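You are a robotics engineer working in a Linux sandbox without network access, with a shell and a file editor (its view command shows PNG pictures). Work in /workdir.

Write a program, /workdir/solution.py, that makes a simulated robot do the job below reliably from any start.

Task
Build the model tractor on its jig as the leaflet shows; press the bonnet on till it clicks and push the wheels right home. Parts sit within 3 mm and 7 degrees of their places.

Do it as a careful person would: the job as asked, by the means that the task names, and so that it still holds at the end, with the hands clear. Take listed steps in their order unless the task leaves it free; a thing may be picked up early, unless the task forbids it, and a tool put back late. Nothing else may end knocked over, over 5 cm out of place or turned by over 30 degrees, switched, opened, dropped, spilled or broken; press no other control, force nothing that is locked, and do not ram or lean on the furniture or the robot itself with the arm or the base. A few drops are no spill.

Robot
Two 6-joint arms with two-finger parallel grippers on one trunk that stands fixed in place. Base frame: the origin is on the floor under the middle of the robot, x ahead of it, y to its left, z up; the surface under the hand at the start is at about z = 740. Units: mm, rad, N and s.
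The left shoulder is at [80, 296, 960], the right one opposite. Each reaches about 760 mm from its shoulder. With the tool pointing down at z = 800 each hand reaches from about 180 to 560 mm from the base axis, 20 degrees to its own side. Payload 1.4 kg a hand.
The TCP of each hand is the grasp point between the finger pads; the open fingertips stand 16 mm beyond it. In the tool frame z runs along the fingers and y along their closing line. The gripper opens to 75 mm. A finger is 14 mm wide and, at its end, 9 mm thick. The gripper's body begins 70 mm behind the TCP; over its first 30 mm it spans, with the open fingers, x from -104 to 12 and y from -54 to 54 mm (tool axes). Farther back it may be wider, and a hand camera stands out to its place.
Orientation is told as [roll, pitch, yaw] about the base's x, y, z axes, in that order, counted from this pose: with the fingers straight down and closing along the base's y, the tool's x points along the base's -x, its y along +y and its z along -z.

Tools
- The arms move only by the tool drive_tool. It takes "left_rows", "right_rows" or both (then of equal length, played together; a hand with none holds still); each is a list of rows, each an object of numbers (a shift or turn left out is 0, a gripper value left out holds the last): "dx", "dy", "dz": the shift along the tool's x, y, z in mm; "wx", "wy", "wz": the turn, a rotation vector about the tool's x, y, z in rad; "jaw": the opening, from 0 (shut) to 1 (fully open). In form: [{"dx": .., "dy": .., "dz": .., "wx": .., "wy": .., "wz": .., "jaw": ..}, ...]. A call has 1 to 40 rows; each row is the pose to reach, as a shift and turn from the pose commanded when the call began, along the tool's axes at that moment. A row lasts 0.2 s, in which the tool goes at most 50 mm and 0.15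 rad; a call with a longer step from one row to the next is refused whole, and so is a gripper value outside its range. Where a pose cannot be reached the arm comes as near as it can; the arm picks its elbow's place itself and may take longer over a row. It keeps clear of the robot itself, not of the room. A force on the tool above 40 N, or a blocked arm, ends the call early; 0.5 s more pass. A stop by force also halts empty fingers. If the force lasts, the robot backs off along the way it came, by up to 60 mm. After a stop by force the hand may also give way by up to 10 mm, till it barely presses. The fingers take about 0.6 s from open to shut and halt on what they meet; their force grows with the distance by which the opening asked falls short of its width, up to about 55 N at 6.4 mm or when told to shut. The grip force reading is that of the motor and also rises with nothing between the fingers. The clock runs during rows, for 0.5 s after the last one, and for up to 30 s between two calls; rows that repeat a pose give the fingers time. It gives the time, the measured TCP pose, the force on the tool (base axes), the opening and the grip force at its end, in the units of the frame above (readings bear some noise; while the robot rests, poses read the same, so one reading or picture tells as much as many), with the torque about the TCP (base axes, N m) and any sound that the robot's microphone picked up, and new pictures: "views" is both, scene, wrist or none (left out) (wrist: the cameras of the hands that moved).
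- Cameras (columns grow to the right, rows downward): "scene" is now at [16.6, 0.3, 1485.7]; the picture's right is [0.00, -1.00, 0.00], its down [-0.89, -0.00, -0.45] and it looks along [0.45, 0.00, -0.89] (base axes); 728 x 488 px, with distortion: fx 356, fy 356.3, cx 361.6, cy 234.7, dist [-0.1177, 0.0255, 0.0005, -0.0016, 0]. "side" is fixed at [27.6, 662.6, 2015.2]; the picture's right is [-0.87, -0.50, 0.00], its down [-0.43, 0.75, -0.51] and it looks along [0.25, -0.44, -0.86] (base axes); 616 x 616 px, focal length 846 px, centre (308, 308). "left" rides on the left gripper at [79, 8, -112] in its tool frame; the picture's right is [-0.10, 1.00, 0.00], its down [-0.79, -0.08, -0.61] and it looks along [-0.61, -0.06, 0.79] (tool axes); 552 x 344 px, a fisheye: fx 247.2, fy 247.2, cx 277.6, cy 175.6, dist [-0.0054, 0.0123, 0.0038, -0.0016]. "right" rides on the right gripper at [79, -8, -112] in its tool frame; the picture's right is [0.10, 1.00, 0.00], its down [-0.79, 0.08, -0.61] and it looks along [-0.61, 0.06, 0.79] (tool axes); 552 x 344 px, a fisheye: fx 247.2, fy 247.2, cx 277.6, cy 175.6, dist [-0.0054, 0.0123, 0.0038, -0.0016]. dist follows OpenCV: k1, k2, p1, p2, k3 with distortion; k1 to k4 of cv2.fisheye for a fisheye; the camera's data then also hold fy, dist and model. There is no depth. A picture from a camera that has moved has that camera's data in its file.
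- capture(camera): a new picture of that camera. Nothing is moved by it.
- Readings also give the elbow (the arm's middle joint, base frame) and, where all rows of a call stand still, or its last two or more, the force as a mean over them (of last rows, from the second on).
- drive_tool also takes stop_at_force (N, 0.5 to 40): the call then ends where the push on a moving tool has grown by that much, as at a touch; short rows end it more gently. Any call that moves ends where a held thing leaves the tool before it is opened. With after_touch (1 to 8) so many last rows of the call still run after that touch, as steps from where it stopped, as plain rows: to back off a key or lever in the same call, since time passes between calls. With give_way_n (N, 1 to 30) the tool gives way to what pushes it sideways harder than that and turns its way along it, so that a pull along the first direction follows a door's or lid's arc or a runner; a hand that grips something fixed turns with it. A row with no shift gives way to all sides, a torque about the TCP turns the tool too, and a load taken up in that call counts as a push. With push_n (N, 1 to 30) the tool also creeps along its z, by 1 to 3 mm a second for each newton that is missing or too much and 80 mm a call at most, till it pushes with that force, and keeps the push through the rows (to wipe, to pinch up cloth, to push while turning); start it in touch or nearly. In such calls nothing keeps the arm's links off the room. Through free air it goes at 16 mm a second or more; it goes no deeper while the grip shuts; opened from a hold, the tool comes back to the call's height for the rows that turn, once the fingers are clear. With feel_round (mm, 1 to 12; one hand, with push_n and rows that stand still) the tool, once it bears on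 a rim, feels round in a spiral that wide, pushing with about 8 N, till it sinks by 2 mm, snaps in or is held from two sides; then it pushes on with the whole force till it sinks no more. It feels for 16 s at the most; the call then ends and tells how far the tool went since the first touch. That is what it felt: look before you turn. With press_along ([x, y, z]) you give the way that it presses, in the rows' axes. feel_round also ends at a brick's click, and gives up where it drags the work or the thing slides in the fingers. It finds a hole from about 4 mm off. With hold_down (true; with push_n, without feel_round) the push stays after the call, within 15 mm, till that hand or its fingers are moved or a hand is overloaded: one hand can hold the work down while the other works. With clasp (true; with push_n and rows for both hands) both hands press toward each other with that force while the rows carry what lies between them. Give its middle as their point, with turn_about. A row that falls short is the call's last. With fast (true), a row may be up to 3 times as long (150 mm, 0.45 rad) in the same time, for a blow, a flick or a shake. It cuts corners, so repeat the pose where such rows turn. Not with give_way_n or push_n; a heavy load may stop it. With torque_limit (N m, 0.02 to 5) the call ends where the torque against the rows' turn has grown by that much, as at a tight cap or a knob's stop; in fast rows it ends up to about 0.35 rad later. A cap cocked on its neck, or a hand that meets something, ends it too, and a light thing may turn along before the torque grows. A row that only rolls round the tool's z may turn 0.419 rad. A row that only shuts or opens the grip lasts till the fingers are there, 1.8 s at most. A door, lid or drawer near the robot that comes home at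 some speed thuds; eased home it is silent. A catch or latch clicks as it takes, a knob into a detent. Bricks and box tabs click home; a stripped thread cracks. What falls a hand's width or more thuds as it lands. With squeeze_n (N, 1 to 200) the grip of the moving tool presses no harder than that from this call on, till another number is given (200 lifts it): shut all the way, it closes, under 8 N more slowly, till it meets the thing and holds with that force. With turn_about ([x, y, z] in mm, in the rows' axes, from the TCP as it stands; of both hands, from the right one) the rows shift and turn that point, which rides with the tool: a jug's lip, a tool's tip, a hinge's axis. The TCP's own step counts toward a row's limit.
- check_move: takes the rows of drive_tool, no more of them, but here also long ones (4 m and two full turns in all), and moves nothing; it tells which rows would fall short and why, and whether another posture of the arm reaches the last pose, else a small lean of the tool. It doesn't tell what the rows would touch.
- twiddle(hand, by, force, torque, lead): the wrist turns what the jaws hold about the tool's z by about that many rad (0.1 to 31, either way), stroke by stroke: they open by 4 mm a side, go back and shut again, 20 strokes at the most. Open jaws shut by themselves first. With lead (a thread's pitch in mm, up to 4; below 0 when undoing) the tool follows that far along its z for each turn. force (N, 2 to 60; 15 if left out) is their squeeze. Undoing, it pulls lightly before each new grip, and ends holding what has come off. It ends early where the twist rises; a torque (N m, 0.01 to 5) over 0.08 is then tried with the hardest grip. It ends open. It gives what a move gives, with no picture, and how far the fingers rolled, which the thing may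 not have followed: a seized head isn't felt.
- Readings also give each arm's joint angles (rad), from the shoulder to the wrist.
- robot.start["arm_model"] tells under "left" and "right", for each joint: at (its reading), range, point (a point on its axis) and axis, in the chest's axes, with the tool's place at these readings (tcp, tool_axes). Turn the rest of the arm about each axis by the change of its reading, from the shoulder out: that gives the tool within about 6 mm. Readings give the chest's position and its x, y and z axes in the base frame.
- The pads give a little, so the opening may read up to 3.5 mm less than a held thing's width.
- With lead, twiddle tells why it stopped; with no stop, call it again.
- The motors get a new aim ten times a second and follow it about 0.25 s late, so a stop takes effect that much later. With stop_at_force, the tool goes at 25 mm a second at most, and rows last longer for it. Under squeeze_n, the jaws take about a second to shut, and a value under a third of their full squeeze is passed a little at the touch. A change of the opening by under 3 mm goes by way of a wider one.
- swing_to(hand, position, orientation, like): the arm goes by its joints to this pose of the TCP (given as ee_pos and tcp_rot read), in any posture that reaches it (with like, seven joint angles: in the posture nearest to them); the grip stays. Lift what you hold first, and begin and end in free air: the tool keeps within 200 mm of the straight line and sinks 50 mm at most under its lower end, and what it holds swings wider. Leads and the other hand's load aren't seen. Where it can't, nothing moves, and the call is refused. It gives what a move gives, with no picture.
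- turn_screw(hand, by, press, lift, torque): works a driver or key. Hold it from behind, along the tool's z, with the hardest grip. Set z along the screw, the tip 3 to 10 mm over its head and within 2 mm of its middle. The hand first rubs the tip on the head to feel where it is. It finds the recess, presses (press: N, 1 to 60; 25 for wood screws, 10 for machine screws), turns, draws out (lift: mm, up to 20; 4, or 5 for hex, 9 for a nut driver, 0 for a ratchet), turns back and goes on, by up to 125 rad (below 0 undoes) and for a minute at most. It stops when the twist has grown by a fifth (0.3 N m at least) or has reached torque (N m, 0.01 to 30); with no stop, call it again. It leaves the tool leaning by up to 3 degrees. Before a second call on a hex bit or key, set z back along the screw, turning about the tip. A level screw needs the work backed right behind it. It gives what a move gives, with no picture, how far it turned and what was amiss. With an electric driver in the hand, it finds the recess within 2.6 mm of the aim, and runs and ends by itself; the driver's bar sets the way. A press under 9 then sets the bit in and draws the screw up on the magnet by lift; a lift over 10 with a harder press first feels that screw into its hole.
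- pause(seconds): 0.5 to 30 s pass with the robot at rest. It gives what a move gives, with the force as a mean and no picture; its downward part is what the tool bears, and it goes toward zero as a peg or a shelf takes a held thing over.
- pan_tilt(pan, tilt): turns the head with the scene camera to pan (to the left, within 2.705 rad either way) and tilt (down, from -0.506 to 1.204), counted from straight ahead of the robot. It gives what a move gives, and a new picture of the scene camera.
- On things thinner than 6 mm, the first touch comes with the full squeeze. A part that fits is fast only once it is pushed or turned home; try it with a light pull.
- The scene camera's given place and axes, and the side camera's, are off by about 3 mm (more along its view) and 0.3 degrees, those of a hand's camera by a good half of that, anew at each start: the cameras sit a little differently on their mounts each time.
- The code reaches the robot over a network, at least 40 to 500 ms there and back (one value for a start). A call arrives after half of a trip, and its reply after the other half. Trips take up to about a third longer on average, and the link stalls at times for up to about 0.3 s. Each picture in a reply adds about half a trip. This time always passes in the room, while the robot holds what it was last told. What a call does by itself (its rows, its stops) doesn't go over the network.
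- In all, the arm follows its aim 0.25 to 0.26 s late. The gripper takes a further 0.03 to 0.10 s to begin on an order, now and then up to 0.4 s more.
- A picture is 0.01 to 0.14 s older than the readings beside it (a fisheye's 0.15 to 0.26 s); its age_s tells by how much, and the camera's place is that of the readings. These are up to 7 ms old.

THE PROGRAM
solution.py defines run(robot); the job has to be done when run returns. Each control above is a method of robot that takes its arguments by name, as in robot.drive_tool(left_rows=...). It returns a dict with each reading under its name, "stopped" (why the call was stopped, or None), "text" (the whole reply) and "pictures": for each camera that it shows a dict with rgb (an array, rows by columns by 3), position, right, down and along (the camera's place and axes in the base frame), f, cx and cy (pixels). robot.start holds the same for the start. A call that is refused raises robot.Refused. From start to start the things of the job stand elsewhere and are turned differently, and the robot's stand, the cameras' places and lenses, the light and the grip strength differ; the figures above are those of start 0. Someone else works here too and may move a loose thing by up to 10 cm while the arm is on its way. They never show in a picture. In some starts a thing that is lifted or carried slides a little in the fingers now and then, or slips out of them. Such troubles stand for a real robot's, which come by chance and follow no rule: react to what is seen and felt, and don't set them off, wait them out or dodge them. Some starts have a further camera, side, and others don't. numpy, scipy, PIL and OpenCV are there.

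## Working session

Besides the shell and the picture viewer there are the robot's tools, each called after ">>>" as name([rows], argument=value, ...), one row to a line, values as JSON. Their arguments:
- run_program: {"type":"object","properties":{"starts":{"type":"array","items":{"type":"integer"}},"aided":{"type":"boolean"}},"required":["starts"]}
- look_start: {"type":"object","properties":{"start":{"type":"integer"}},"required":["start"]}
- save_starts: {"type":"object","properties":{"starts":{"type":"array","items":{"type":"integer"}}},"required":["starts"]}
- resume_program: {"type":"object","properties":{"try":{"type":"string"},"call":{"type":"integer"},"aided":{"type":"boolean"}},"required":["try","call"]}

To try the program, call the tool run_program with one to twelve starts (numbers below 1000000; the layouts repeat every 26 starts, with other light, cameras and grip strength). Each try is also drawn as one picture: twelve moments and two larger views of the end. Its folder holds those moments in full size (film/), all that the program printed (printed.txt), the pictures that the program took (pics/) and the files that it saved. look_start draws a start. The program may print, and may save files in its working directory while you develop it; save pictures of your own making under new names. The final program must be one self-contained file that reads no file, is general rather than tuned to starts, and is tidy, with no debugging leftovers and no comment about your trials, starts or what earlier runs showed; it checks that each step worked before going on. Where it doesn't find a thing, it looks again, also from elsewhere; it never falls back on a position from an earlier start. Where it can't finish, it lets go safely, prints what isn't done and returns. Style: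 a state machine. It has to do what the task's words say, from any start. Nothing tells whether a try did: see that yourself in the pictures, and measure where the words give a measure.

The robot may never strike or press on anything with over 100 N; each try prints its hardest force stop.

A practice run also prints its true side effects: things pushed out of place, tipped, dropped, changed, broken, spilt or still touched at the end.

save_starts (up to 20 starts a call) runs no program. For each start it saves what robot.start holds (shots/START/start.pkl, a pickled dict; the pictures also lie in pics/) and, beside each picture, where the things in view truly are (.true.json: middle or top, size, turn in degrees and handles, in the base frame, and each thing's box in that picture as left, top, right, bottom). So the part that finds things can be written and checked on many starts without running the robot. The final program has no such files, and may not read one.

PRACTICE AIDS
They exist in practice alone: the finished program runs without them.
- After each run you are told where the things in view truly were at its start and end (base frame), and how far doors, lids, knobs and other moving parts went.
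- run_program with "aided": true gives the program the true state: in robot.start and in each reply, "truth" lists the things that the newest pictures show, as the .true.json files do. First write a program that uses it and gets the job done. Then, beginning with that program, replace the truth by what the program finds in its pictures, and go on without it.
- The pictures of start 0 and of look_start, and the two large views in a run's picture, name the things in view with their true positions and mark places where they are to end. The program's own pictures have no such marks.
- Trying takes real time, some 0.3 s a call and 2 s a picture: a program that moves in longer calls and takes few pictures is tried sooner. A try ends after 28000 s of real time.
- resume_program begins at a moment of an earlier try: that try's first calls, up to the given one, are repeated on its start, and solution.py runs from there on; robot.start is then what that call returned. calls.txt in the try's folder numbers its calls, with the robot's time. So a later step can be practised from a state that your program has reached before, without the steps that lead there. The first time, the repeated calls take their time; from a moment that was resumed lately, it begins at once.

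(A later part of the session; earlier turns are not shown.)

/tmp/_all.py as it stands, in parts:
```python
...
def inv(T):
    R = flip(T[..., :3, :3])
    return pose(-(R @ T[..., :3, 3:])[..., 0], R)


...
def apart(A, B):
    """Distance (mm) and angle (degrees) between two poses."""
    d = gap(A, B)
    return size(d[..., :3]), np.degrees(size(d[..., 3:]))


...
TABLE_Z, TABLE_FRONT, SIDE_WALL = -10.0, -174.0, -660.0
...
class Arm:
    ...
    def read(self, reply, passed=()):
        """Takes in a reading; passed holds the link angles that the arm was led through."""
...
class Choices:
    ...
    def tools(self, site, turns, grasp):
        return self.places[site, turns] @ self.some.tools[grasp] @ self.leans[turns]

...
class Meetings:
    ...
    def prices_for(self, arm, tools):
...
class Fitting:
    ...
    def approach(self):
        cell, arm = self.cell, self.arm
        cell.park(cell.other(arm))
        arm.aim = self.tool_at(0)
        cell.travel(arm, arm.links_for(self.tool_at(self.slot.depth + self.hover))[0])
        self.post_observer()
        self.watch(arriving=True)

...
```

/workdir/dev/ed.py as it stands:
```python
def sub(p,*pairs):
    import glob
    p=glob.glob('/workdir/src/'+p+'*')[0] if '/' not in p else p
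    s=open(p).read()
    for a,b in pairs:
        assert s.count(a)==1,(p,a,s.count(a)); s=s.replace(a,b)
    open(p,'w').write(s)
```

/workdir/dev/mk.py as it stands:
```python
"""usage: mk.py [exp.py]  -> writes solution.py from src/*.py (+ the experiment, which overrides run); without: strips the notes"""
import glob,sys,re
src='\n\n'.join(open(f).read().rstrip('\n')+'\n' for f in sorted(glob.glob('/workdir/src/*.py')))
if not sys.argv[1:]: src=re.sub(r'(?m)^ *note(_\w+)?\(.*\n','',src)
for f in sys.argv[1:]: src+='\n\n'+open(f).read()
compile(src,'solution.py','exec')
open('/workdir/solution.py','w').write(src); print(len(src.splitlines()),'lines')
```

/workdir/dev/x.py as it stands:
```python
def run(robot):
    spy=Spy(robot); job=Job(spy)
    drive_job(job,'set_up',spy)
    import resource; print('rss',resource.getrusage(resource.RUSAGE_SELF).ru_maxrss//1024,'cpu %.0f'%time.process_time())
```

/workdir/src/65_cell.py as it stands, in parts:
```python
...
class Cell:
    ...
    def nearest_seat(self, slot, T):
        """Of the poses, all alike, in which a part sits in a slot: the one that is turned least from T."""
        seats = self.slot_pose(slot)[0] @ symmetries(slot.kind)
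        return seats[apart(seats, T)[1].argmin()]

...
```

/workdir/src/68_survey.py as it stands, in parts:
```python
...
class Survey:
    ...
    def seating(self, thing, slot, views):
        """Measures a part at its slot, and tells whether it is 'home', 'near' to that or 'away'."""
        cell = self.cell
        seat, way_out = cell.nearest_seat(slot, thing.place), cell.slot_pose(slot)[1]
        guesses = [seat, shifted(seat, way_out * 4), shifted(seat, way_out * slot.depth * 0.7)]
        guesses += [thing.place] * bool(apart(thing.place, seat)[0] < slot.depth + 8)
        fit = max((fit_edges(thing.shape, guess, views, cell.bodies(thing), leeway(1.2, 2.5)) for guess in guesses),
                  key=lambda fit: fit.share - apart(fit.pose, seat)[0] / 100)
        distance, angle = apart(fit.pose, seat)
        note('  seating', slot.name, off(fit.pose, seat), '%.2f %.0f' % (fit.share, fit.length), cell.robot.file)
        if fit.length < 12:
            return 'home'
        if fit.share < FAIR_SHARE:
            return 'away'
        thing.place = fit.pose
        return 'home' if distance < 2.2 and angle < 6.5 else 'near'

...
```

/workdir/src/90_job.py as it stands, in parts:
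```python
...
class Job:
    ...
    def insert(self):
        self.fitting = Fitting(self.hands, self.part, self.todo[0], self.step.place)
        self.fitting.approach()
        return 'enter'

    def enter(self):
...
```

View /workdir/runs/043_start260/film.png

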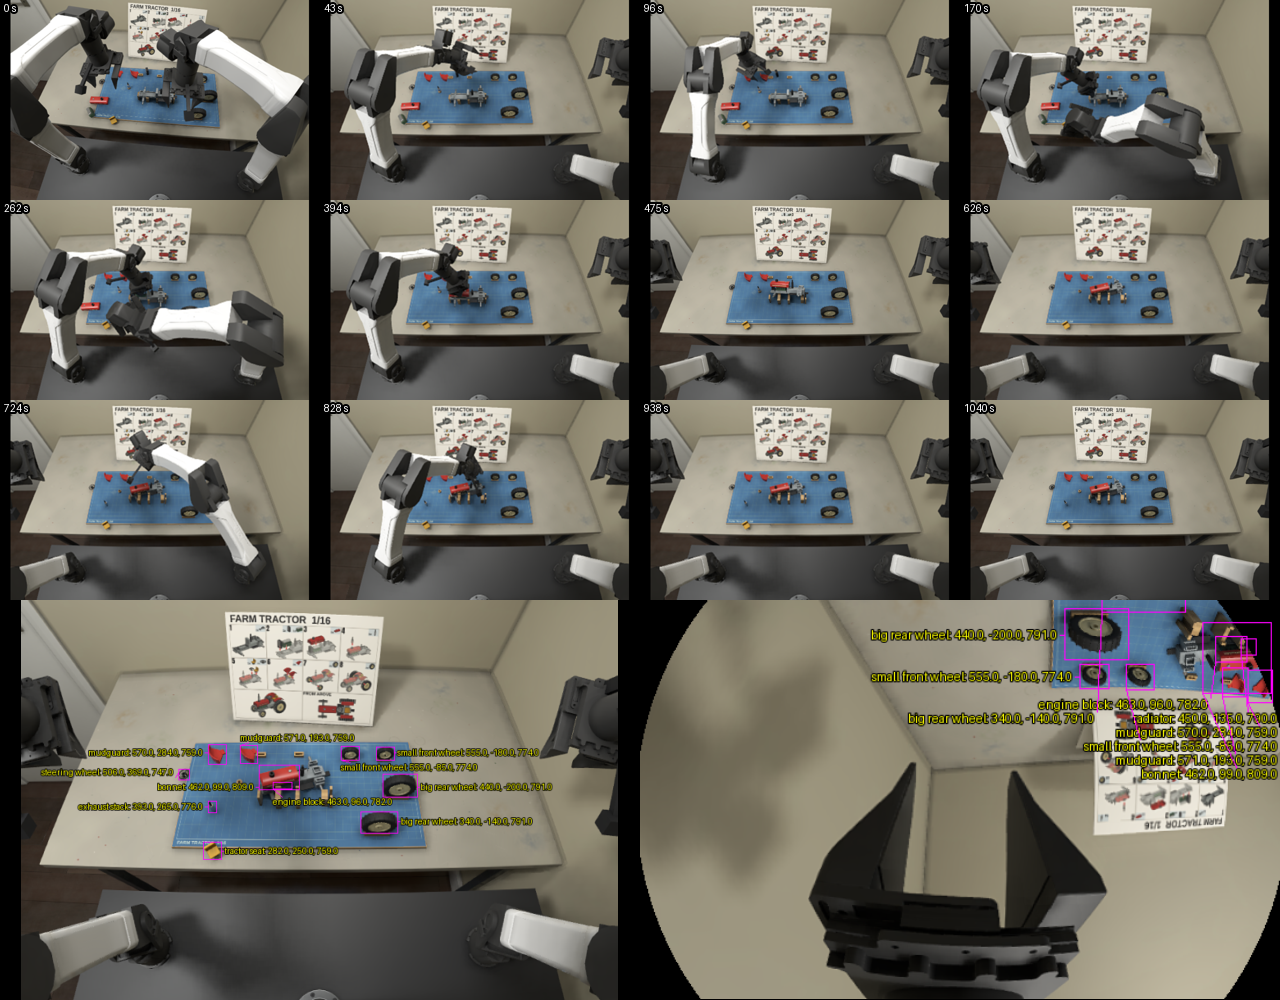

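```bash
cd /workdir && for s in 262 263; do echo == $s; grep -n -A45 SHOVE runs/043_start$s/log.txt | cut -c1-170 | grep -v -e '  board' | head -48; done; sed -n 126,131p runs/043_start260/log.txt
```

```text
== 262
240:  SHOVE [18.3  6.2  0. ] 7.094557089049481 True
241-   truth bonnet [11.  51.9 98. ] -82.0 0
242-[461] choose mudguard, left
244-changed mudguard
245-[462] examine mudguard, left
246-  identify mudguard mudguard q0.35 e0.10 (60.7 -3.9 24.1|64.8 32.9 24.9)
247-  identify mudguard mudguard q0.01 e0.07 (95.9 -26.6 21.4|10.4 -84.9 -120.5)
248-  identify mudguard mudguard q-0.46 e0.05 (69.7 -62.2 4.9|78.5 -59.5 78.7)
249-!! examine: the mudguard is not where it seemed to be
250-[476] recover mudguard, left
251-[476] choose mudguard, left
253-[479] examine mudguard, left
254-  identify mudguard mudguard q0.72 e0.73 (45.3 136.2 2.2|70.8 -67.6 71.3)
255-  plan 8.0 take/left hand_over/left insert/right
256-[485] take mudguard, left
257-  refit (-0.5 0.1 0.2|0.0 0.5 -0.0) 0.80 130 pics/532_left.png
258-  reach [-0.4 -1.5 -1.5] [ 0.1  0.5 -0.1]
259-  reach [-0.8  0.4 -1.4] [ 0.1 -0.1 -0.1]
260-  width 1.8 of 3.0 (1.7 -1.3 -5.8|0.8 1.4 -1.4)
261-  grip (1.3 1.5 0.7|-0.0 0.2 -0.4) [80.  78.3 74.2 80. ] 97 pics/540_left.png
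262-  plan 4.6 hand_over/left insert/right
263-[496] hand_over mudguard, left
264-  grip (-0.0 0.1 0.1|-0.1 0.0 0.0) [79.5 78.2 75.5 79.3] 97 pics/543_left.png
265-  refit (2.1 -0.8 3.1|0.2 1.8 -1.9) 0.69 93 pics/547_right.png
266-  reach [ 0.3 -0.6  2.3] [ 0.4 -0.6  0.2]
267-  reach [-0.3  1.1  0.9] [ 0.1  0.2 -0. ]
268-  width 17.8 of 18.4 (0.2 1.0 0.5|-0.3 -0.2 -0.1)
269-  grip (-0.1 -0.0 -0.3|0.7 -0.1 0.1) [76.9 75.5 43.5 76.9] 61 pics/556_right.png
270-  plan 0.4 insert/right
271-[511] insert mudguard, left
272-  leaning 0.23 0.28 (-11.0 0.7 5.5|0.0 20.0 -0.3)
273-!! insert: the chassis is not where it was
274-[519] recover mudguard, left
275-[519] level mudguard, left
276-  leaning 0.17 0.25 (-3.5 -0.0 2.5|0.2 10.0 -0.7)
277-  tractor [23.3 65.5 65.5 65.5 65.5 65.5] (15.9 5.5 5.8|0.1 -0.2 7.4)
278-  lean [-0.2 -0.1] True (15.9 5.5 5.8|0.1 -0.2 7.4) left pics/575_left.png
279-!! the chassis does not sit on its jig
280-  refit (-0.1 0.3 0.5|0.0 0.1 0.2) 0.75 152 pics/578_left.png
281-  reach [ 1.  -0.6  1. ] [ 0.2 -0.4 -0.1]
282-  width 35.7 of 36.2 (1.1 -0.8 0.7|0.3 -0.1 -0.3)
283-  reach [ 0.8  0.2 -0.5] [-0.1 -0.3  0.2]
284-  levelled [-0.6 0.9 6.2|-0.9 0.6 -0.0]
285-[547] recover mudguard, left
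== 263
336:  SHOVE [11.7 -6.8  0. ] 2.1663899600510454 True
337-!! shove failed the left hand is at the end of its reach
338-[640] recover rear wheel, right
339-[640] choose rear wheel, right
341-  plan 0.1 take/right insert/right
342-  plan 0.1 take/right insert/right
343-[643] examine rear wheel, right
344-  identify rear wheel rear wheel q0.78 e0.63 (20.1 -249.8 41.4|90.0 0.6 0.5)
345-  plan 0.1 take/right insert/right
346-[649] take rear wheel, right
347-  refit (-0.6 0.5 0.5|0.0 0.6 0.2) 0.73 129 pics/703_right.png
348-  reach [-0.9  0.3  1.4] [ 0.  -0.4  0.3]
349-  width 21.1 of 20.5 (0.8 -0.9 1.2|-0.2 0.0 0.4)
350-  grip (-0.3 -0.1 0.6|-0.1 0.1 0.1) [66.8 66.5 63.1 66.8] 105 pics/709_right.png
351-  plan 0.0 insert/right
352-[658] insert rear wheel, right
353-  leaning 0.24 0.65 (-9.0 0.0 4.3|0.0 12.3 0.9)
354-  grip (-0.0 -0.9 -0.4|1.9 0.1 -0.1) [68.2 68.5 68.4 68.1] 306 pics/718_left.png
355-[666] enter rear wheel, right
356-  leaning 0.26 0.65 (-9.1 -0.1 4.2|0.1 12.4 0.9)
357-  hover [32.7 2.0 0.6|1.1 -0.8 -0.4] 0.67 0.65 bias [3.7 1.1 6. ] [ 1.1 -0.7 -0.4] (-9.1 -0.1 4.2|0.1 12.4 0.9) 2
358-  leaning 0.26 0.65 (-9.3 0.0 4.1|0.0 12.3 0.5)
359-  peck [0. 0. 0.] 0.6 [1.2 2.6 5.6] [25.5 2.9 0.5|1.0 -0.8 0.4] 0.68 0.65 pics/726_left.png
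360-  leaning 0.26 0.64 (-9.6 0.0 4.1|0.0 12.4 0.2)
361-  peck [0. 0. 0.] 0.6 [1.2 1.7 5.5] [25.4 1.9 0.4|1.3 -1.1 -0.0] 0.67 0.64 pics/730_left.png
362-  leaning 0.27 0.64 (-9.6 0.1 4.0|0.1 12.4 0.2)
363-  peck [0. 0. 0.] 0.6 [1.2 1.9 5.5] [25.5 2.1 0.4|1.5 -1.1 -0.1] 0.68 0.64 pics/734_left.png
364-  leaning 0.26 0.65 (-9.6 0.1 4.1|0.1 12.3 0.2)
365-  peck [0. 0. 0.] 0.6 [1.2 2.2 5.5] [25.5 2.3 0.4|2.0 -1.1 -0.4] 0.67 0.65 pics/738_left.png
366-  leaning 0.27 0.64 (-9.6 0.1 4.0|0.0 12.3 0.2)
367-  peck [0. 0. 0.] 0.6 [1.2 2.5 5.5] [25.4 2.7 0.5|2.4 -1.5 -0.0] 0.67 0.64 pics/742_left.png
368-  leaning 0.27 0.64 (-9.6 0.2 4.1|0.1 12.3 0.2)
369-  peck [0. 0. 0.] 0.6 [1.1 2.7 5.3] [25.4 2.9 0.3|2.6 -1.7 -0.3] 0.67 0.64 pics/746_left.png
370-  leaning 0.26 0.63 (-9.5 0.1 4.1|0.1 12.3 0.2)
371-  peck [0. 0. 0.] 0.6 [1.2 1.7 5.4] [25.5 1.9 0.4|3.0 -2.0 -0.2] 0.67 0.63 pics/750_left.png
372-  leaning 0.26 0.64 (-9.5 0.2 4.1|0.0 12.3 0.2)
373-  peck [0. 0. 0.] 1.2 [1.2 2.9 5.4] [26.1 3.0 0.4|3.4 -1.9 -0.4] 0.68 0.64 pics/754_left.png
374-  leaning 0.27 0.64 (-9.6 0.1 4.0|0.0 12.3 0.2)
375-  peck [0. 0. 0.] 2.5 [1.2 1.9 5.7] [27.4 2.0 0.4|3.6 -2.1 -0.5] 0.68 0.64 pics/758_left.png
376-  leaning 0.28 0.64 (-9.5 0.2 4.0|0.1 12.2 0.2)
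377-  peck [0. 0. 0.] 2.4 [1.2 2.2 5.6] [27.3 2.3 0.4|3.9 -2.2 -0.4] 0.68 0.64 pics/762_left.png
378-!! enter: the rear wheel does not go in
379-[710] recover rear wheel, right
380-  tight
381-[714] level rear wheel, right
  lean [35.2  0.3] True (0.5 -0.2 12.6|-3.1 35.1 -8.6) right pics/295_right.png
!! the chassis does not sit on its jig
  refit (0.6 0.3 -0.5|0.7 0.6 0.4) 0.59 64 pics/299_right.png
  reach [ 1.4  0.3 -3.9] [ 0.3 -0.1 -0. ]
  reach [-8.8 15.3 -6.9] [ 0.5 -1.3  2.1]
!! level: the right hand does not get to its place
```

```bash
cd /workdir && grep -n -B3 -A12 '^!!' runs/043_start263/log.txt | cut -c1-170 | sed -n 1,170p
```

```text
178-  identify mudguard mudguard q0.67 e0.24 (160.2 -348.5 -4.7|-79.2 -69.6 -94.5)
179-  identify mudguard mudguard q0.63 e0.19 (145.8 -321.8 -7.1|-54.5 25.3 -121.1)
180-  identify mudguard mudguard q0.76 e0.23 (170.8 -317.9 27.5|130.5 -121.1 10.5)
181:!! examine: the mudguard is not where it seemed to be
182-[357] recover mudguard, right
183-[357] choose mudguard, right
184-  board [ 0.1 -0. ] 0.01
185-  plan 1.8 take/right insert/right
186-  plan 7.9 take/left hand_over/left insert/right
187-[360] examine mudguard, right
188-  identify mudguard mudguard q0.98 e0.70 (173.3 -294.7 9.5|89.2 -86.8 59.4)
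189-[366] plan mudguard, right
190-  plan 8.9 take/right hand_over/right insert/left
191-[366] take mudguard, right
192-  refit (0.1 -0.1 0.2|-0.6 -0.4 -0.1) 0.68 137 pics/411_right.png
193-  reach [-1.9  2.  -3.6] [ 0.2  0.6 -0. ]
--
316-[595] check front wheel, left
317-  seating front wheel, left [-2.6 -0.1 -0.4|0.2 -0.2 -1.5] 0.69 312 pics/651_right.png
318-[601] grip_again front wheel, left
319:!! the front wheel is not right home
320-  refit (-0.2 -0.0 0.1|-0.0 -0.1 0.3) 0.79 98 pics/656_right.png
321-  reach [ 0.7 -0.5  0.6] [-0.2 -0.2 -0.4]
322-  width 46.3 of 47.0 (-0.6 -0.7 0.4|0.2 0.0 -0.4)
323-[609] push_home front wheel, left
324-  grip (-0.2 0.0 -0.9|-0.0 -0.1 -0.0) [71.1 72.3 73.1 71. ] 132 pics/662_right.png
325-  pressed 3 [-0.4 -0.4 -0.2|0.2 -0.0 0.2] 0.71 0.66 [-0.5, 3.2, -3.0] base (0.2 -0.5 0.1|0.0 -0.0 -0.3) pics/662_right.png
326-[612] release front wheel, left
327-  leaves 13.0 0.35 [ 2.1  6.2  6.1  7.   9.  11.6 15.1 15.2]
328-  seating front wheel, left [-0.3 0.1 -0.1|-0.1 0.6 -0.1] 0.75 115 pics/667_right.png
329-[617] tick_off front wheel, left
330-  refit (-0.1 0.6 0.6|0.3 -0.0 -0.1) 0.72 166 pics/674_left.png
331-  reach [-1.   2.5 -0.3] [0.5 0.  0. ]
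--
334-   truth bonnet [ 2.2 40.7 97.1] -90.0 0
335-   truth chassis [ 2.2 -4.3 76.1] -90.0 0
336-  SHOVE [11.7 -6.8  0. ] 2.1663899600510454 True
337:!! shove failed the left hand is at the end of its reach
338-[640] recover rear wheel, right
339-[640] choose rear wheel, right
340-  board [-0.9  0.5] 0.05
341-  plan 0.1 take/right insert/right
342-  plan 0.1 take/right insert/right
343-[643] examine rear wheel, right
344-  identify rear wheel rear wheel q0.78 e0.63 (20.1 -249.8 41.4|90.0 0.6 0.5)
345-  plan 0.1 take/right insert/right
346-[649] take rear wheel, right
347-  refit (-0.6 0.5 0.5|0.0 0.6 0.2) 0.73 129 pics/703_right.png
348-  reach [-0.9  0.3  1.4] [ 0.  -0.4  0.3]
349-  width 21.1 of 20.5 (0.8 -0.9 1.2|-0.2 0.0 0.4)
--
375-  peck [0. 0. 0.] 2.5 [1.2 1.9 5.7] [27.4 2.0 0.4|3.6 -2.1 -0.5] 0.68 0.64 pics/758_left.png
376-  leaning 0.28 0.64 (-9.5 0.2 4.0|0.1 12.2 0.2)
377-  peck [0. 0. 0.] 2.4 [1.2 2.2 5.6] [27.3 2.3 0.4|3.9 -2.2 -0.4] 0.68 0.64 pics/762_left.png
378:!! enter: the rear wheel does not go in
379-[710] recover rear wheel, right
380-  tight
381-[714] level rear wheel, right
382-  leaning 0.38 0.63 (-9.6 -0.2 4.0|-0.0 12.0 0.4)
383-  tractor [63.7 62.7 62.7 62.7 62.7 62.8] (-9.7 -0.1 4.2|0.0 12.0 0.5)
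384-  lean [12.  0.] True (-9.7 -0.1 4.2|0.0 12.0 0.5) left pics/778_left.png
385:!! the chassis does not sit on its jig
386-  refit (0.0 0.4 0.1|0.1 0.1 -0.1) 0.70 153 pics/781_left.png
387-  reach [-0.7 -0.3  0.4] [0.2 0.1 0.1]
388-  width 35.8 of 36.2 (1.0 0.9 0.5|0.1 -0.1 0.1)
389-  levelled [1.3 -0.1 0.3|0.1 -0.4 0.1]
390-[739] recover rear wheel, right
391-[739] level rear wheel, right
392-  tractor [61.3 61.7 61.5 61.6 61.7 61.8] (0.0 -0.3 -0.0|0.0 -0.1 0.6)
393-  lean [-0.1 -0. ] False (0.0 -0.3 -0.0|0.0 -0.1 0.6) False pics/801_left.png
394-[747] recover rear wheel, right
395-  grip (0.1 -5.9 3.0|-3.0 -0.2 -0.3) [57.4 56.1 41.3 57.3] 346 pics/805_left.png
396-  board [-0.8  0.5] 0.04
397-  plan 2.2 insert/right
--
448-  leaning 0.47 0.46 (1.8 0.6 0.9|-0.0 -1.7 0.5)
449-  seating front wheel, left [-2.8 -0.1 -0.5|0.3 -0.6 0.1] 0.70 322 pics/910_right.png
450-[855] grip_again front wheel, left
451:!! the front wheel is not right home
452-  refit (-0.1 0.2 -0.0|0.0 0.2 0.1) 0.56 93 pics/916_left.png
453-  reach [-1.6  0.6  0.4] [ 0.1 -0.4  0.1]
454-  width 11.8 of 11.9 (0.2 1.9 0.7|0.2 0.0 -0.4)
455-[863] push_home front wheel, left
456-  grip (0.1 0.5 0.1|0.1 -0.1 0.1) [64.  63.2 50.8 63.7] 61 pics/922_left.png
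457-  pressed 3 [-0.4 0.4 -0.6|0.4 0.2 1.0] 0.64 0.55 [-2.5, 1.0, 3.2] base (0.1 0.4 -0.1|-0.0 0.1 0.1) pics/922_left.png
458-[866] release front wheel, left
459-  leaves 3.5 0.0 [-2.4 -0.2  2.6  7.7 12.2 15.5 20.1 22. ]
460-  seating front wheel, left [-0.3 0.3 -0.5|-0.0 0.3 0.0] 0.50 82 pics/927_left.png
461-[871] tick_off front wheel, left
462-   truth chassis [371.0, -50.0, 816.0] -90.0 0
463-[871] choose 
--
475-[882] check front wheel, right
476-  seating front wheel, right [4.7 0.8 0.5|0.1 -0.9 1.3] 0.71 183 pics/944_right.png
477-[888] grip_again front wheel, right
478:!! the front wheel is not right home
479-  refit (-0.2 -0.5 -0.5|-0.0 -1.2 -1.0) 0.68 75 pics/949_left.png
480-  reach [-2.  -0.1 -0.7] [0.1 0.3 0. ]
481-  reach [ 0.   0.1 -2.4] [ 0.   0.2 -0.3]
482-  reach [ 0.4  0.6 -0.3] [ 0.  -0.1  0. ]
483-  width 46.3 of 47.0 (0.5 -0.6 0.4|0.0 0.1 0.0)
484-[900] push_home front wheel, right
485-  grip (0.1 -0.0 -0.4|0.0 1.2 -0.1) [67.1 66.2 64.6 66.8] 47 pics/960_left.png
486-  pressed 3 [0.4 0.3 1.3|-0.6 2.3 -0.6] 0.67 0.58 [-8.0, 3.6, -0.1] base (-0.1 0.0 0.0|0.0 -0.0 0.2) pics/960_left.png
487-[903] release front wheel, right
488-  leaves 26.0 0.0 [11.2 12.7 12.7 13.6 15.2 15.9 15.9 16. ]
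489-  seating front wheel, right [0.2 -0.0 0.2|-0.0 -1.2 -1.7] 0.72 72 pics/965_left.png
490-[908] tick_off front wheel, right
--
505-[920] check steering wheel
506-  seating steering wheel [-0.2 0.5 1.2|-0.5 2.0 -9.1] 0.60 467 pics/983_right.png
507-[926] grip_again steering wheel
508:!! the steering wheel is not right home
509-  refit (0.1 -0.4 -1.2|-0.5 -0.4 -0.1) 0.53 168 pics/988_right.png
510-  reach [-0.4 -0.2 -2.4] [-0.2  0.3  0.1]
511-  reach [ 0.6  0.4 -0.5] [ 0.3 -0.1  0. ]
512-  width 31.5 of 33.8 (-0.4 -0.1 -0.3|0.0 0.3 -0.0)
513-[936] push_home steering wheel
514-  leaning 0.25 0.22 (0.1 2.4 2.3|2.0 0.1 0.1)
515:!! push_home: the chassis is not where it was
516-[939] recover steering wheel
517-[941] level steering wheel
518-  tractor [58.5 57.6 57.7 58.2 58.2 25.2] (0.2 0.6 -0.2|0.2 -0.0 -0.2)
519-  lean [-0.  -0.2] False (0.2 0.6 -0.2|0.2 -0.0 -0.2) False pics/1007_left.png
520-[949] recover steering wheel
521-  grip (-1.2 3.6 -0.7|1.0 -0.0 -0.0) [58.6 57.9 48.5 58.6] 266 pics/1011_left.png
522-  board [-0.8  0.5] 0.03
523-  plan 2.5 insert/right
524-[956] insert steering wheel
525-  leaning 0.50 0.48 (-0.5 0.3 0.3|0.0 0.6 -0.1)
526-  grip (0.8 -1.6 1.8|0.1 0.0 -0.0) [65.3 64.7 38.9 64.9] 244 pics/1020_left.png
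527-[962] enter steering wheel
--
566-  seating steering wheel [-0.2 -0.3 0.7|-1.6 1.1 -1.0] 0.60 677 pics/1074_right.png
567-  seating exhaust [0.3 0.4 0.5|0.3 -2.9 0.1] 0.59 172 pics/1074_right.png
568-[1015] finish 
569:!! the tractor is built
```

```bash
cd /workdir && grep -n -A12 'def symmetries' src/*.py | cut -c1-200; python3 - <<'EOF'
exec(open('/workdir/dev/ed.py').read())
sub('90_',("""        self.fitting.approach()
        return 'enter'
""","""        self.fitting.approach()
        return 'level' if self.cell.leans and self.wants_levelling else 'enter'
"""))
sub('68_',("""        distance, angle = apart(fit.pose, seat)
""","""        distance, angle = apart(fit.pose, cell.nearest_seat(slot, fit.pose))
"""))
EOF
cat src/70_plan.py
```

```text
src/52_search.py:18:def symmetries(kind):
src/52_search.py-19-    return SYMMETRIES.get(kind, pose()[None])
src/52_search.py-20-
src/52_search.py-21-
src/52_search.py-22-def beyond_mat(pts):
src/52_search.py-23-    return np.maximum(MAT_LO - pts[..., :2], pts[..., :2] - MAT_HI).max(-1)
src/52_search.py-24-
src/52_search.py-25-
src/52_search.py-26-def set_down(shape, T):
src/52_search.py-27-    """The pose raised or lowered till the shape touches the mat or the table."""
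src/52_search.py-28-    pts = apply(T, shape.skin)
src/52_search.py-29-    return shifted(T, EZ * (np.where(beyond_mat(pts) > 0, TABLE_Z, 0) - pts[..., 2]).max(-1)[..., None])
src/52_search.py-30-
# ----------------------------------------------------------------------------------------------
# Grasps, and the order of grasps that takes a part from where it is to its slot
# ----------------------------------------------------------------------------------------------
def roof_pinch(degrees, x, line, width, price):
    """A pinch on a mudguard's roof, at some angle from its top."""
    R = spin(EX, degrees)[:3, :3]
    return R @ (x, 0, 48.4 if line is EZ else 45) - 9 * EZ, R @ line, width, price


# Where the pads may meet a part: the point between them, the closing line, the width, and a price.
PINCHES = {
    'engine': [((0, 0, 18), EX, 21.8, 0), ((0, 10, 18), EX, 21.8, 0.3), ((0, 0, 14), EY, 47.6, 0.2),
               ((0, 0, 15.1), EZ, 30.2, 0.4)],
    'radiator': [((0, 0, 29), EX, 23.8, 0), ((0, 0, 31), EY, 11.7, 0.2), ((0, 0, 20), EX, 23.8, 0.2),
                 ((0, 0, 9), EY, 11.7, 0.4)],
    'bonnet': [((0, y, 13), EX, 36.2, price) for y, price in ((0, 0), (-18, 0.2), (18, 0.9))],
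    'exhaust': [((0, 0, 27), EX, 11.6, 0), ((0, 0, 17), EX, 11.6, 0.4)],
    'seat': [((0, -7, 23), EX, 27.1, 0), ((0, -11.5, 31), EY, 4.8, 0.8), ((0, -1, 19), EY, 25.4, 1.5),
             ((0, -11.5, 32), EX, 26.6, 0.8), ((0, 0, 7), EX, 13.7, 0.3), ((0, 0, 7), EY, 13.7, 0.3)],
    'steering wheel': [((0, 0, 9.7), swung(EZ, deg(a), EX), 33.8, 0) for a in (0, 15, 30, 45)],
    'mudguard': [((7.4, 0, 28), EY, 63.8, 4.5), ((12, 0, 28), EY, 63.8, 4.8), ((0, 0, 10), EX, 3.6, 0.3)]
    + [roof_pinch(a, 7.4, EX, 18.4, 0.2 + abs(a) / 60) for a in (0, -25, 25)]
    + [roof_pinch(a, 11, EZ, 3.0, 0.4) for a in range(-33, 34, 11)],
    'front wheel': [((0, 0, 0), EY, 47.0, 0), ((0, 0, 16), EX, 11.9, 0.2), ((0, 0, 19.5), EX, 11.9, 1.0)],
    'rear wheel': [((0, 0, 32), EX, 20.5, 0), ((0, 0, 35.5), EX, 20.5, 0.5), ((0, 0, 37.5), EX, 20.5, 1.0)],
}
EDGE_PINCHES = (('mudguard', 63.8), ('seat', 25.4))  # squeezed hard between thin edges, a part may roll out
BACK_OFF, DESCENT = 42.0, 45.0
LIFT, HOVERS = 25.0, (21.0, 17.0, 13.0)
SPARE_TO_TAKE, SPARE_TO_LEAVE, SPARED_IF_TIGHT = 14.0, 8.0, 7.0
REGRASP_PRICE = 3.0
LEANS = pose(9 * EZ) @ spin(EX, np.array([0, -9, 9, -18, 18])) @ pose(-9 * EZ)


def open_for(width, spare=SPARE_TO_TAKE):
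    return np.minimum(width + spare, FULL_OPENING)


@lru_cache
def grasps(kind):
    """Tool poses in the part's frame that hold it, with their widths and prices."""
    rows = []
    for point, line, width, price in PINCHES[kind]:
        for angle, y in product(range(0, 360, 5), (line, -line)):
            fingers = swung(line, deg(angle), unit(np.cross(line, EY if abs(line[0]) > 0.99 else EX)))
            depth, extra = (11, 0.4) if angle % 10 else (6, 0)
            axes = np.stack([np.cross(y, fingers), y, fingers], 1)
            rows.append((pose(point - depth * fingers, axes), width, price + extra))
    tools, widths, prices = map(np.array, zip(*rows))
    part = Obstacles([(SHAPES[kind], pose())])
    good = np.ones(len(tools), bool)
    for back, opening, room in ((0, widths + 1, -1.2), (2, open_for(widths), 2.5), (BACK_OFF, 0, 3)):
        good &= part.distance(hand_bodies(backed(tools, back), opening), 6.0) > room
    return SimpleNamespace(tools=tools[good], widths=widths[good], prices=prices[good])


def backed(tools, distance=BACK_OFF):
    return tools @ pose(-distance * EZ)


def shortfall(value, good, least, stretch=1e-9):
    """A price that grows to 1 as a value falls from good to least, and steeply for a last stretch below that."""
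    price = (np.maximum(good - value, 0) / (good - least)) ** 2 + 4 * np.maximum(least - value, 0) / stretch
    return np.where(value < least - stretch, np.inf, price)


class Choices:
    """What each grasp costs an arm with a part at some sites, for each turn that leaves the part as it is
    and each lean of the hand that the closing fingers would even out.

    The prices begin as lower bounds; the room round the hand is checked only at sites that are asked about."""

    def __init__(self, cell, arm, thing, sites, some, way_out, spare, overshoot, leans):
        self.cell, self.arm, self.obstacles = cell, arm, Obstacles(cell.bodies(thing))
        self.way_out, self.way_on = way_out, -overshoot * unit(way_out)
        turns = symmetries(thing.kind)
        self.places, self.leans = sites[:, None] @ np.tile(turns, (len(leans), 1, 1)), np.repeat(leans, len(turns), 0)
        self.some, self.openings = some, open_for(some.widths, np.array([[spare], [spare - SPARED_IF_TIGHT]]))
        self.prices = np.full(self.places.shape[:2] + some.widths.shape, np.inf)
        self.tight = np.zeros(self.prices.shape, np.int8)
        which = np.nonzero(self.places[:, :, 2, :3] @ some.tools[:, :3, 2].T < 0.2)
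        tools = self.tools(*which)
        near = arm.chain.ik(cell.board @ tools)[1] > 0
        which, tools = tuple(index[near] for index in which), tools[near]
        if len(tools):
            ground = hand_height(tools, self.openings[0, which[2]])
            uneven = np.abs(self.leans[which[1], 1, 2]) * (some.widths[which[2]] + 15)
            self.prices[which] = (shortfall(ground, 3.0, -0.5, 1.5) + 3 * shortfall(-uneven, 0, -9) ** 0.5
                                  + 0.8 * np.maximum(tools[:, 2, 2] + 0.7, 0) + arm.dislike(tools))
        self.exact, self.least = np.isinf(self.prices), self.prices.min(1)

    def tools(self, site, turns, grasp):
        return self.places[site, turns] @ self.some.tools[grasp] @ self.leans[turns]

    def step(self, kind, site, grasp):
        best = self.prices[site, :, grasp].argmin()
        return SimpleNamespace(kind=kind, arm=self.arm, place=self.places[site, best], lean=self.leans[best],
                               grasp=self.some.tools[grasp], width=self.some.widths[grasp],
                               opening=self.openings[self.tight[site, best, grasp], grasp])

    def crowding(self, tools, openings, grace, stretch):
        """A price for the nearness of other things to the hand, as it comes and goes."""
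        prices = np.zeros(len(tools))
        for passed in (tools, backed(tools, BACK_OFF / 2), backed(tools), shifted(tools, self.way_out)):
            good = np.isfinite(prices)
            room = self.obstacles.distance(hand_bodies(passed[good], openings[good]), 9.0)
            prices[good] += shortfall(room + grace[good], 9.0, 0.5, stretch) / 2
        return prices

    def check(self, site):
        """Makes the least prices at a site exact; tells whether any was not."""
        prices, exact = self.prices[site], self.exact[site]
        for rounds in count():
            which = np.nonzero(~exact[prices.argmin(0), np.arange(prices.shape[1])])[0]
            if len(which) == 0:
                self.least[site] = prices.min(0)
                return rounds > 0
            turns = prices[:, which].argmin(0)
            tools, openings = self.tools(site, turns, which), self.openings[0, which]
            ends = np.stack([tools, backed(tools), shifted(tools, self.way_out), shifted(tools, self.way_on)])
            links, margin = self.arm.links_for(ends, 1)
            bulk = corners(self.arm.limbs(links[:3], ends[:3]) + [(PALM_HULL, ends[:3])])
            whole = np.concatenate([bulk, corners(hand_bodies(ends[:3], openings)[:2])], -2)
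            grace = 1.5 * np.isinf(self.some.prices[which])
            extra = shortfall(margin.min(0) + grace / 75, 0.2, 0.05, 0.025)
            extra += shortfall(ground_distance(bulk).min((0, 2)) + grace, 15, 5, 4)
            extra += shortfall(furniture_distance(whole).min((0, 2)) + grace, 25, 1, 2)
            extra += shortfall(self.arm.trunk_room(links[[1, 2]], openings).min(0) + 2 * grace, 30, 6, 3)
            rest, crowding = np.isfinite(extra), np.full(len(which), np.inf)
            room = self.obstacles.distance(hand_bodies(tools[rest], self.some.widths[which[rest]]), 3.0)
            extra[rest] += 2 * shortfall(room + grace[rest] / 2, 3.0, 0.3, 2.0)
            for tight, stretch in enumerate((0.1, 2.3)):
                rest = np.isfinite(extra) & np.isinf(crowding)
                openings = self.openings[tight, which[rest]]
                crowding[rest] = 2.5 * tight + self.crowding(tools[rest], openings, grace[rest], stretch)
                self.tight[site, turns[rest], which[rest]] = tight
            prices[turns, which] += extra + crowding
            exact[turns, which] = True


class Meetings:
    """What it costs to pass a part in the air from each grasp of one arm to each grasp of the other."""

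    def __init__(self, cell, giver, thing, some):
        self.cell, self.giver, self.taker, self.some = cell, giver, cell.other(giver), some
        turns = symmetries(thing.kind)
        self.turns = turns[::max(1, len(turns) // 16)]
        self.onward = (self.turns[:, None] @ some.tools).reshape(-1, 4, 4)
        facing = (some.tools[:, :3, 2] @ self.onward[:, :3, 2].T).astype(np.float32)
        self.prices = REGRASP_PRICE + shortfall(-facing, 0.0, -0.5).astype(np.float32)
        self.exact, self.spots = np.isinf(self.prices), {}

    @cached_property
    def held_out(self):
        """Tool poses (base frame) in which the giver can hold a part out between the arms."""
        draw, n = self.cell.random.uniform, 4000
        tools = pose(np.stack([draw(300, 430, n), draw(-90, 90, n), draw(930, 1030, n)], 1),
                     Rotation.random(n, random_state=1).as_matrix())
        tools = tools[(self.giver.chain.ik(tools)[1] > 0.25) & (tools[:, 2, 2] < 0.2)][:250]
        return tools[self.prices_for(self.giver, tools) < 1]

    def prices_for(self, arm, tools):
        margin = np.minimum(*(arm.chain.ik(T)[1] for T in (tools, backed(tools, 50))))
        prices = shortfall(margin, 0.3, 0.1) + 0.5 * np.maximum(tools[..., 2, 2] + 0.5, 0)
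        good = np.isfinite(prices)
        if good.any():
            tools = inv(self.cell.board) @ tools[good]
            pts = corners([(PALM_HULL, tools), (PALM_HULL, backed(tools, 50))])
            room = np.minimum(furniture_distance(pts), trunk_distance(apply(self.cell.board, pts)) - 20)
            prices[good] += shortfall(room.min(-1), 40, 20) + shortfall(pts[..., 2].min(-1), 150, 125)
            prices[good] += arm.dislike(tools)
        return prices

    def check(self, gives, takes):
        """Makes the prices of these pairs of grasps exact."""
        widths = self.some.widths
        for give in np.unique(gives):
            some = takes[gives == give]
            tools, openings = inv(self.some.tools[give]) @ self.onward[some], open_for(widths[some % len(widths)])
            extra = np.zeros(len(some))
            for opening, ours, theirs in ((widths[give], 0, 0), (widths[give], 0, 15), (open_for(widths[give]), 0, 0),
                                          (open_for(widths[give]), 15, 0)):
                good, hand = np.isfinite(extra), Obstacles(hand_bodies(backed(pose(), ours), opening))
                near = hand.distance(hand_bodies(backed(tools[good], theirs), openings[good]), 10.0)
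                extra[good] += shortfall(near, 10.0, 4.0) / 3
            for i in np.nonzero(np.isfinite(extra))[0]:
                prices = self.prices_for(self.taker, self.held_out @ tools[i])
                extra[i] += prices.min()
                self.spots[give, some[i]] = inv(self.cell.board) @ self.held_out[prices.argmin()]
            self.prices[give, some] += extra
            self.exact[give, some] = True


def resting_sites(cell, thing, least_steadiness):
    """Poses in which a part can be set down at free spots of the mat, and a price for each."""
    shape, spots = thing.shape, np.mgrid[-85:110:15, -265:270:15, 15:16].reshape(3, -1).T.astype(float)
    room = np.min([other.outside(apply(inv(T), spots)) for other, T in cell.bodies(thing)], 0)
    room = np.minimum(room - shape.radius, 60) * (beyond_mat(spots) < -shape.radius - 3)
    spots = [spots[np.argmax(room - size(spots[:, :2] - wish) / 6)] for wish in ((-40, 210), (-80, 0), (20, -150))]
    sites, prices = zip(*[(pose(spot) @ T @ pose(R=R) @ pose(-shape.middle), 10 / steadiness) for spot in spots
                          for steadiness, R in rests(thing.kind) if steadiness > least_steadiness
                          for T in turns_about(EZ, 8)])
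    return set_down(shape, np.array(sites)), np.array(prices)


def grasp_held(thing):
    return SimpleNamespace(tools=inv(thing.grip)[None], widths=np.array([thing.width]), prices=np.array([np.inf]))


def easiest_take(cell, thing, way_out):
    """The step that gets a part into a free hand most easily, or None."""
    some, options = grasps(thing.kind), []
    for arm in cell.free_arms():
        choices = Choices(cell, arm, thing, thing.place[None], some, way_out, SPARE_TO_TAKE, 3, LEANS[:1])
        choices.check(0)
        prices = choices.least[0] + some.prices
        options.append((prices.min(), choices.step('take', 0, prices.argmin())))
    price, step = min(options, key=lambda option: option[0])
    return step if np.isfinite(price) else None


def easiest_rest(cell, thing):
    """The step that sets a held part down most easily, or None."""
    sites, prices = resting_sites(cell, thing, 3)
    choices = Choices(cell, thing.hand, thing, sites, grasp_held(thing), EZ * LIFT, SPARE_TO_TAKE, 3, LEANS[:1])
    for site in range(len(sites)):
        choices.check(site)
    prices = prices + choices.least[:, 0]
    return choices.step('put_down', prices.argmin(), 0) if np.isfinite(prices.min()) else None


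def pushed(shape, T, point, way, length):
    """The poses that a lying part passes as a fingertip pushes a point of it along a level way."""
    poses = [T]
    for _ in range(int(length / 5)):
        lever = (point - apply(poses[-1], shape.middle)) * (1, 1, 0)
        angle = np.degrees(np.cross(lever, 5 * way)[2] / (lever @ lever + (0.6 * shape.radius) ** 2))
        poses.append(pose(point + 5 * way) @ spin(EZ, angle) @ pose(-point) @ poses[-1])
        point = point + 5 * way
    return np.array(poses)


def free_pushes(cell, thing):
    """Pushes, at random, that leave a part clear of all else and on the same level."""
    shape, obstacles, pushes = thing.shape, Obstacles(cell.bodies(thing)), []
    skin = apply(thing.place, shape.skin)
    skin = skin[skin[:, 2] < skin[:, 2].min() + 14]
    for angle, share, length in cell.random.uniform((0, 0.1, 15), (2 * np.pi, 0.9, 65), (120, 3)):
        way, across = swung(EZ, angle, EX), skin @ swung(EZ, angle, EY)
        point = skin[np.argmin(skin @ way + 3 * np.abs(across - across.min() - share * np.ptp(across)))]
        poses = pushed(shape, thing.place, point, way, length)
        room, pts = obstacles.distance([(shape, poses)]), apply(poses[-1], shape.corners)
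        if (room.min() > min(room[0] - 0.5, 4) and np.ptp(set_down(shape, poses)[:, 2, 3]) < 2
                and apart(poses[0], poses[-1])[1] < 50
                and furniture_distance(pts).min() > 0 and pts[:, 0].min() > TABLE_FRONT + 30):
            pushes.append(SimpleNamespace(start=point - 16 * way, shift=way * (length + 8), place=poses[-1]))
    return pushes[:40]


def easiest_nudge(cell, thing):
    """The push with shut fingers that brings a part to where it is most easily taken, else nearer; or None."""
    pushes, some = free_pushes(cell, thing), grasps(thing.kind)
    sites = np.array([thing.place] + [push.place for push in pushes])
    prices = 30 + apply(sites, thing.shape.middle)[:, 0] / 10
    for arm in cell.arms:
        choices = Choices(cell, arm, thing, sites, some, EZ * LIFT, SPARE_TO_TAKE, 3, LEANS[:1])
        for site in range(len(sites)):
            choices.check(site)
        prices = np.minimum(prices, (choices.least + some.prices).min(1))
    options = []
    for price, push in sorted(zip(prices[1:], pushes), key=lambda pair: pair[0]):
        ground = TABLE_Z * (beyond_mat(push.start) > 8)
        for arm in cell.arms:
            tools = pose(push.start) @ cell.tool_turns(arm, push.start, 500) @ pose(-14 * EZ)
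            tools = shifted(tools, np.outer(ground + 3 - corners(hand_bodies(tools, 0)[:2])[..., 2].min(-1), EZ))
            tools = tools[arm.chain.ik(cell.board @ tools)[1] > 0.03][:120]
            extra = np.zeros(len(tools))
            for shift, left_out in ((0, None), (DESCENT * EZ / 2, None), (DESCENT * EZ, None),
                                    (push.shift / 2, thing), (push.shift, thing)):
                good = np.isfinite(extra)
                if good.any():
                    links, margin = arm.links_for(shifted(tools[good], shift), 1)
                    room = cell.clearance(arm, links, cell.obstacles(arm, left_out=left_out), False, 0)
                    room = np.minimum(room, arm.trunk_room(links, 0))
                    extra[good] += (shortfall(margin, 0.2, 0.04) + shortfall(room, 4, 1)) / 3
            if np.isfinite(extra).any():
                step = SimpleNamespace(kind='nudge', arm=arm, tool=tools[extra.argmin()], **vars(push))
                options.append((price + extra.min(), step))
        if len(options) > 3:
            break
    note('  nudges', len(pushes), np.sort(prices[1:])[:6], [round(float(option[0]), 1) for option in options])
    return min(options, key=lambda option: option[0])[1] if options else None


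class Plan:
    """The cheapest way for a part into a slot, by at most three changes of grasp; step is what to do first."""

    def __init__(self, cell, thing, slot):
        self.cell, self.thing, self.some = cell, thing, grasps(thing.kind)
        if thing.hand:
            self.some = SimpleNamespace(**{key: np.concatenate([held, getattr(self.some, key)])
                                           for key, held in vars(grasp_held(thing)).items()})
        place, way_out = cell.slot_pose(slot)
        self.fits = self.choices(place[None], way_out * (slot.depth + min(HOVERS)), SPARE_TO_LEAVE, 8)
        self.entry = np.full((2, len(self.some.tools)), np.inf)
        if thing.hand:
            self.entry[cell.arms.index(thing.hand), 0] = 0
        else:
            self.picks = self.choices(thing.place[None], leans=LEANS[:1] if thing.kind in HOLDERS else LEANS)
            for a, choices in enumerate(self.picks):
                choices.check(0)
                self.entry[a] = choices.least[0] + self.some.prices
        for choices in self.fits:
            choices.check(0)
        self.price, self.step = self.solve(0)
        for changes, worth_it in ((2, REGRASP_PRICE + 0.5), (3, 4 * REGRASP_PRICE)):
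            if self.price > worth_it and np.isfinite(self.entry).any():
                self.price, self.step = next(filter(None, map(self.solve, [changes] * 700)), (self.price, self.step))

    def choices(self, sites, way_out=EZ * LIFT, spare=SPARE_TO_TAKE, overshoot=8.0, leans=LEANS[:1]):
        return [Choices(self.cell, arm, self.thing, sites, self.some, way_out, spare, overshoot, leans)
                for arm in self.cell.arms]

    @cached_property
    def meetings(self):
        return [Meetings(self.cell, arm, self.thing, self.some) for arm in self.cell.arms]

    @cached_property
    def stations(self):
        """The choices at free spots of the mat, with the part set down in each way; and each such site's price."""
        if self.thing.kind in HOLDERS:
            return self.choices(pose(1000 * EZ)[None]), np.array([np.inf])
        sites, prices = resting_sites(self.cell, self.thing, 9)
        return self.choices(sites), prices + REGRASP_PRICE

    def solve(self, changes):
        """The price and the first step; None if a lower bound on the way had to be made exact."""
        arms, some = self.cell.arms, self.some
        values, options = [np.array([choices.least[0] for choices in self.fits])], []
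        for _ in range(changes):
            (stations, site_prices), onward = self.stations, values[-1] + some.prices
            from_site = site_prices + np.min([(stations[a].least + onward[a]).min(1) for a in (0, 1)], 0)
            by_site = [choices.least + from_site[:, None] for choices in stations]
            by_hand = [meetings.prices + np.tile(onward[1 - a], len(meetings.turns)).astype(np.float32)
                       for a, meetings in enumerate(self.meetings)]
            options.append((by_site, by_hand))
            values.append(np.min([values[0], np.min(by_site, 1), [prices.min(1) for prices in by_hand]], 0))
        entry, price, steps = self.entry, (self.entry + values[-1]).min(), []
        while np.isfinite(price):
            a, g = np.unravel_index((entry + values[-1]).argmin(), entry.shape)
            if not steps and not self.thing.hand:
                steps.append(self.picks[a].step('take', 0, g))
            if values[0][a, g] <= values.pop()[a, g] if len(values) > 1 else True:
                steps.append(self.fits[a].step('insert', 0, g))
                note('  plan %.1f' % price, *[f'{step.kind}/{step.arm.side}' for step in steps])
                return price, steps[0]
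            by_site, by_hand = options.pop()
            if by_site[a][:, g].min() <= by_hand[a][g].min():
                stations, site = self.stations[0], by_site[a][:, g].argmin()
                if any([choices.check(site) for choices in stations]):
                    return None
                steps.append(stations[a].step('put_down', site, g))
                entry = np.array([choices.least[site] + some.prices for choices in stations])
            else:
                meetings, taken = self.meetings[a], by_hand[a][g].argmin()
                if not meetings.exact[g, taken]:
                    totals = np.where(meetings.exact, np.inf, by_hand[a] + entry[a][:, None].astype(np.float32))
                    rows = np.argsort(totals.min(1))[:4]
                    best = np.argsort(totals[rows], 1)[:, :50]
                    finite = np.isfinite(np.take_along_axis(totals[rows], best, 1))
                    meetings.check(rows[np.nonzero(finite)[0]], best[finite])
                    return None
                width = some.widths[taken % len(some.widths)]
                steps.append(SimpleNamespace(kind='hand_over', arm=arms[a], tool=meetings.spots[g, taken], lean=pose(),
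                                             grasp=meetings.onward[taken], width=width, opening=open_for(width)))
                entry = np.full(entry.shape, np.inf)
                entry[1 - a, taken % len(some.widths)] = 0
        return np.inf, None
```

```bash
cd /workdir && python3 - <<'EOF'
exec(open('/workdir/dev/ed.py').read())
sub('70_',("draw(300, 430, n)","draw(300, 460, n)"),
("""        widths = self.some.widths
        for give in np.unique(gives):""","""        widths = self.some.widths
        near_edge = np.maximum(TABLE_FRONT + 150 - (inv(self.cell.board) @ self.held_out)[:, 0, 3], 0) / 120
        for give in np.unique(gives):"""),
("prices = self.prices_for(self.taker, self.held_out @ tools[i])\n","prices = self.prices_for(self.taker, self.held_out @ tools[i]) + near_edge\n"))
EOF
grep -n "TABLE_FRONT" src/*.py | head -3; python3 dev/mk.py && python3 dev/lint.py; python3 dev/mk.py dev/hooks.py dev/x.py
```

```text
src/45_models.py:4:TABLE_Z, TABLE_FRONT, SIDE_WALL = -10.0, -174.0, -660.0
src/52_search.py:74:                 ('grey', leaflet), ('floor', leaflet | (below[..., 0] < TABLE_FRONT + 8))]
src/70_plan.py:177:        near_edge = np.maximum(TABLE_FRONT + 150 - (inv(self.cell.board) @ self.held_out)[:, 0, 3], 0) / 120
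3022 lines
unused def run 3019
long lines []
3150 lines
```

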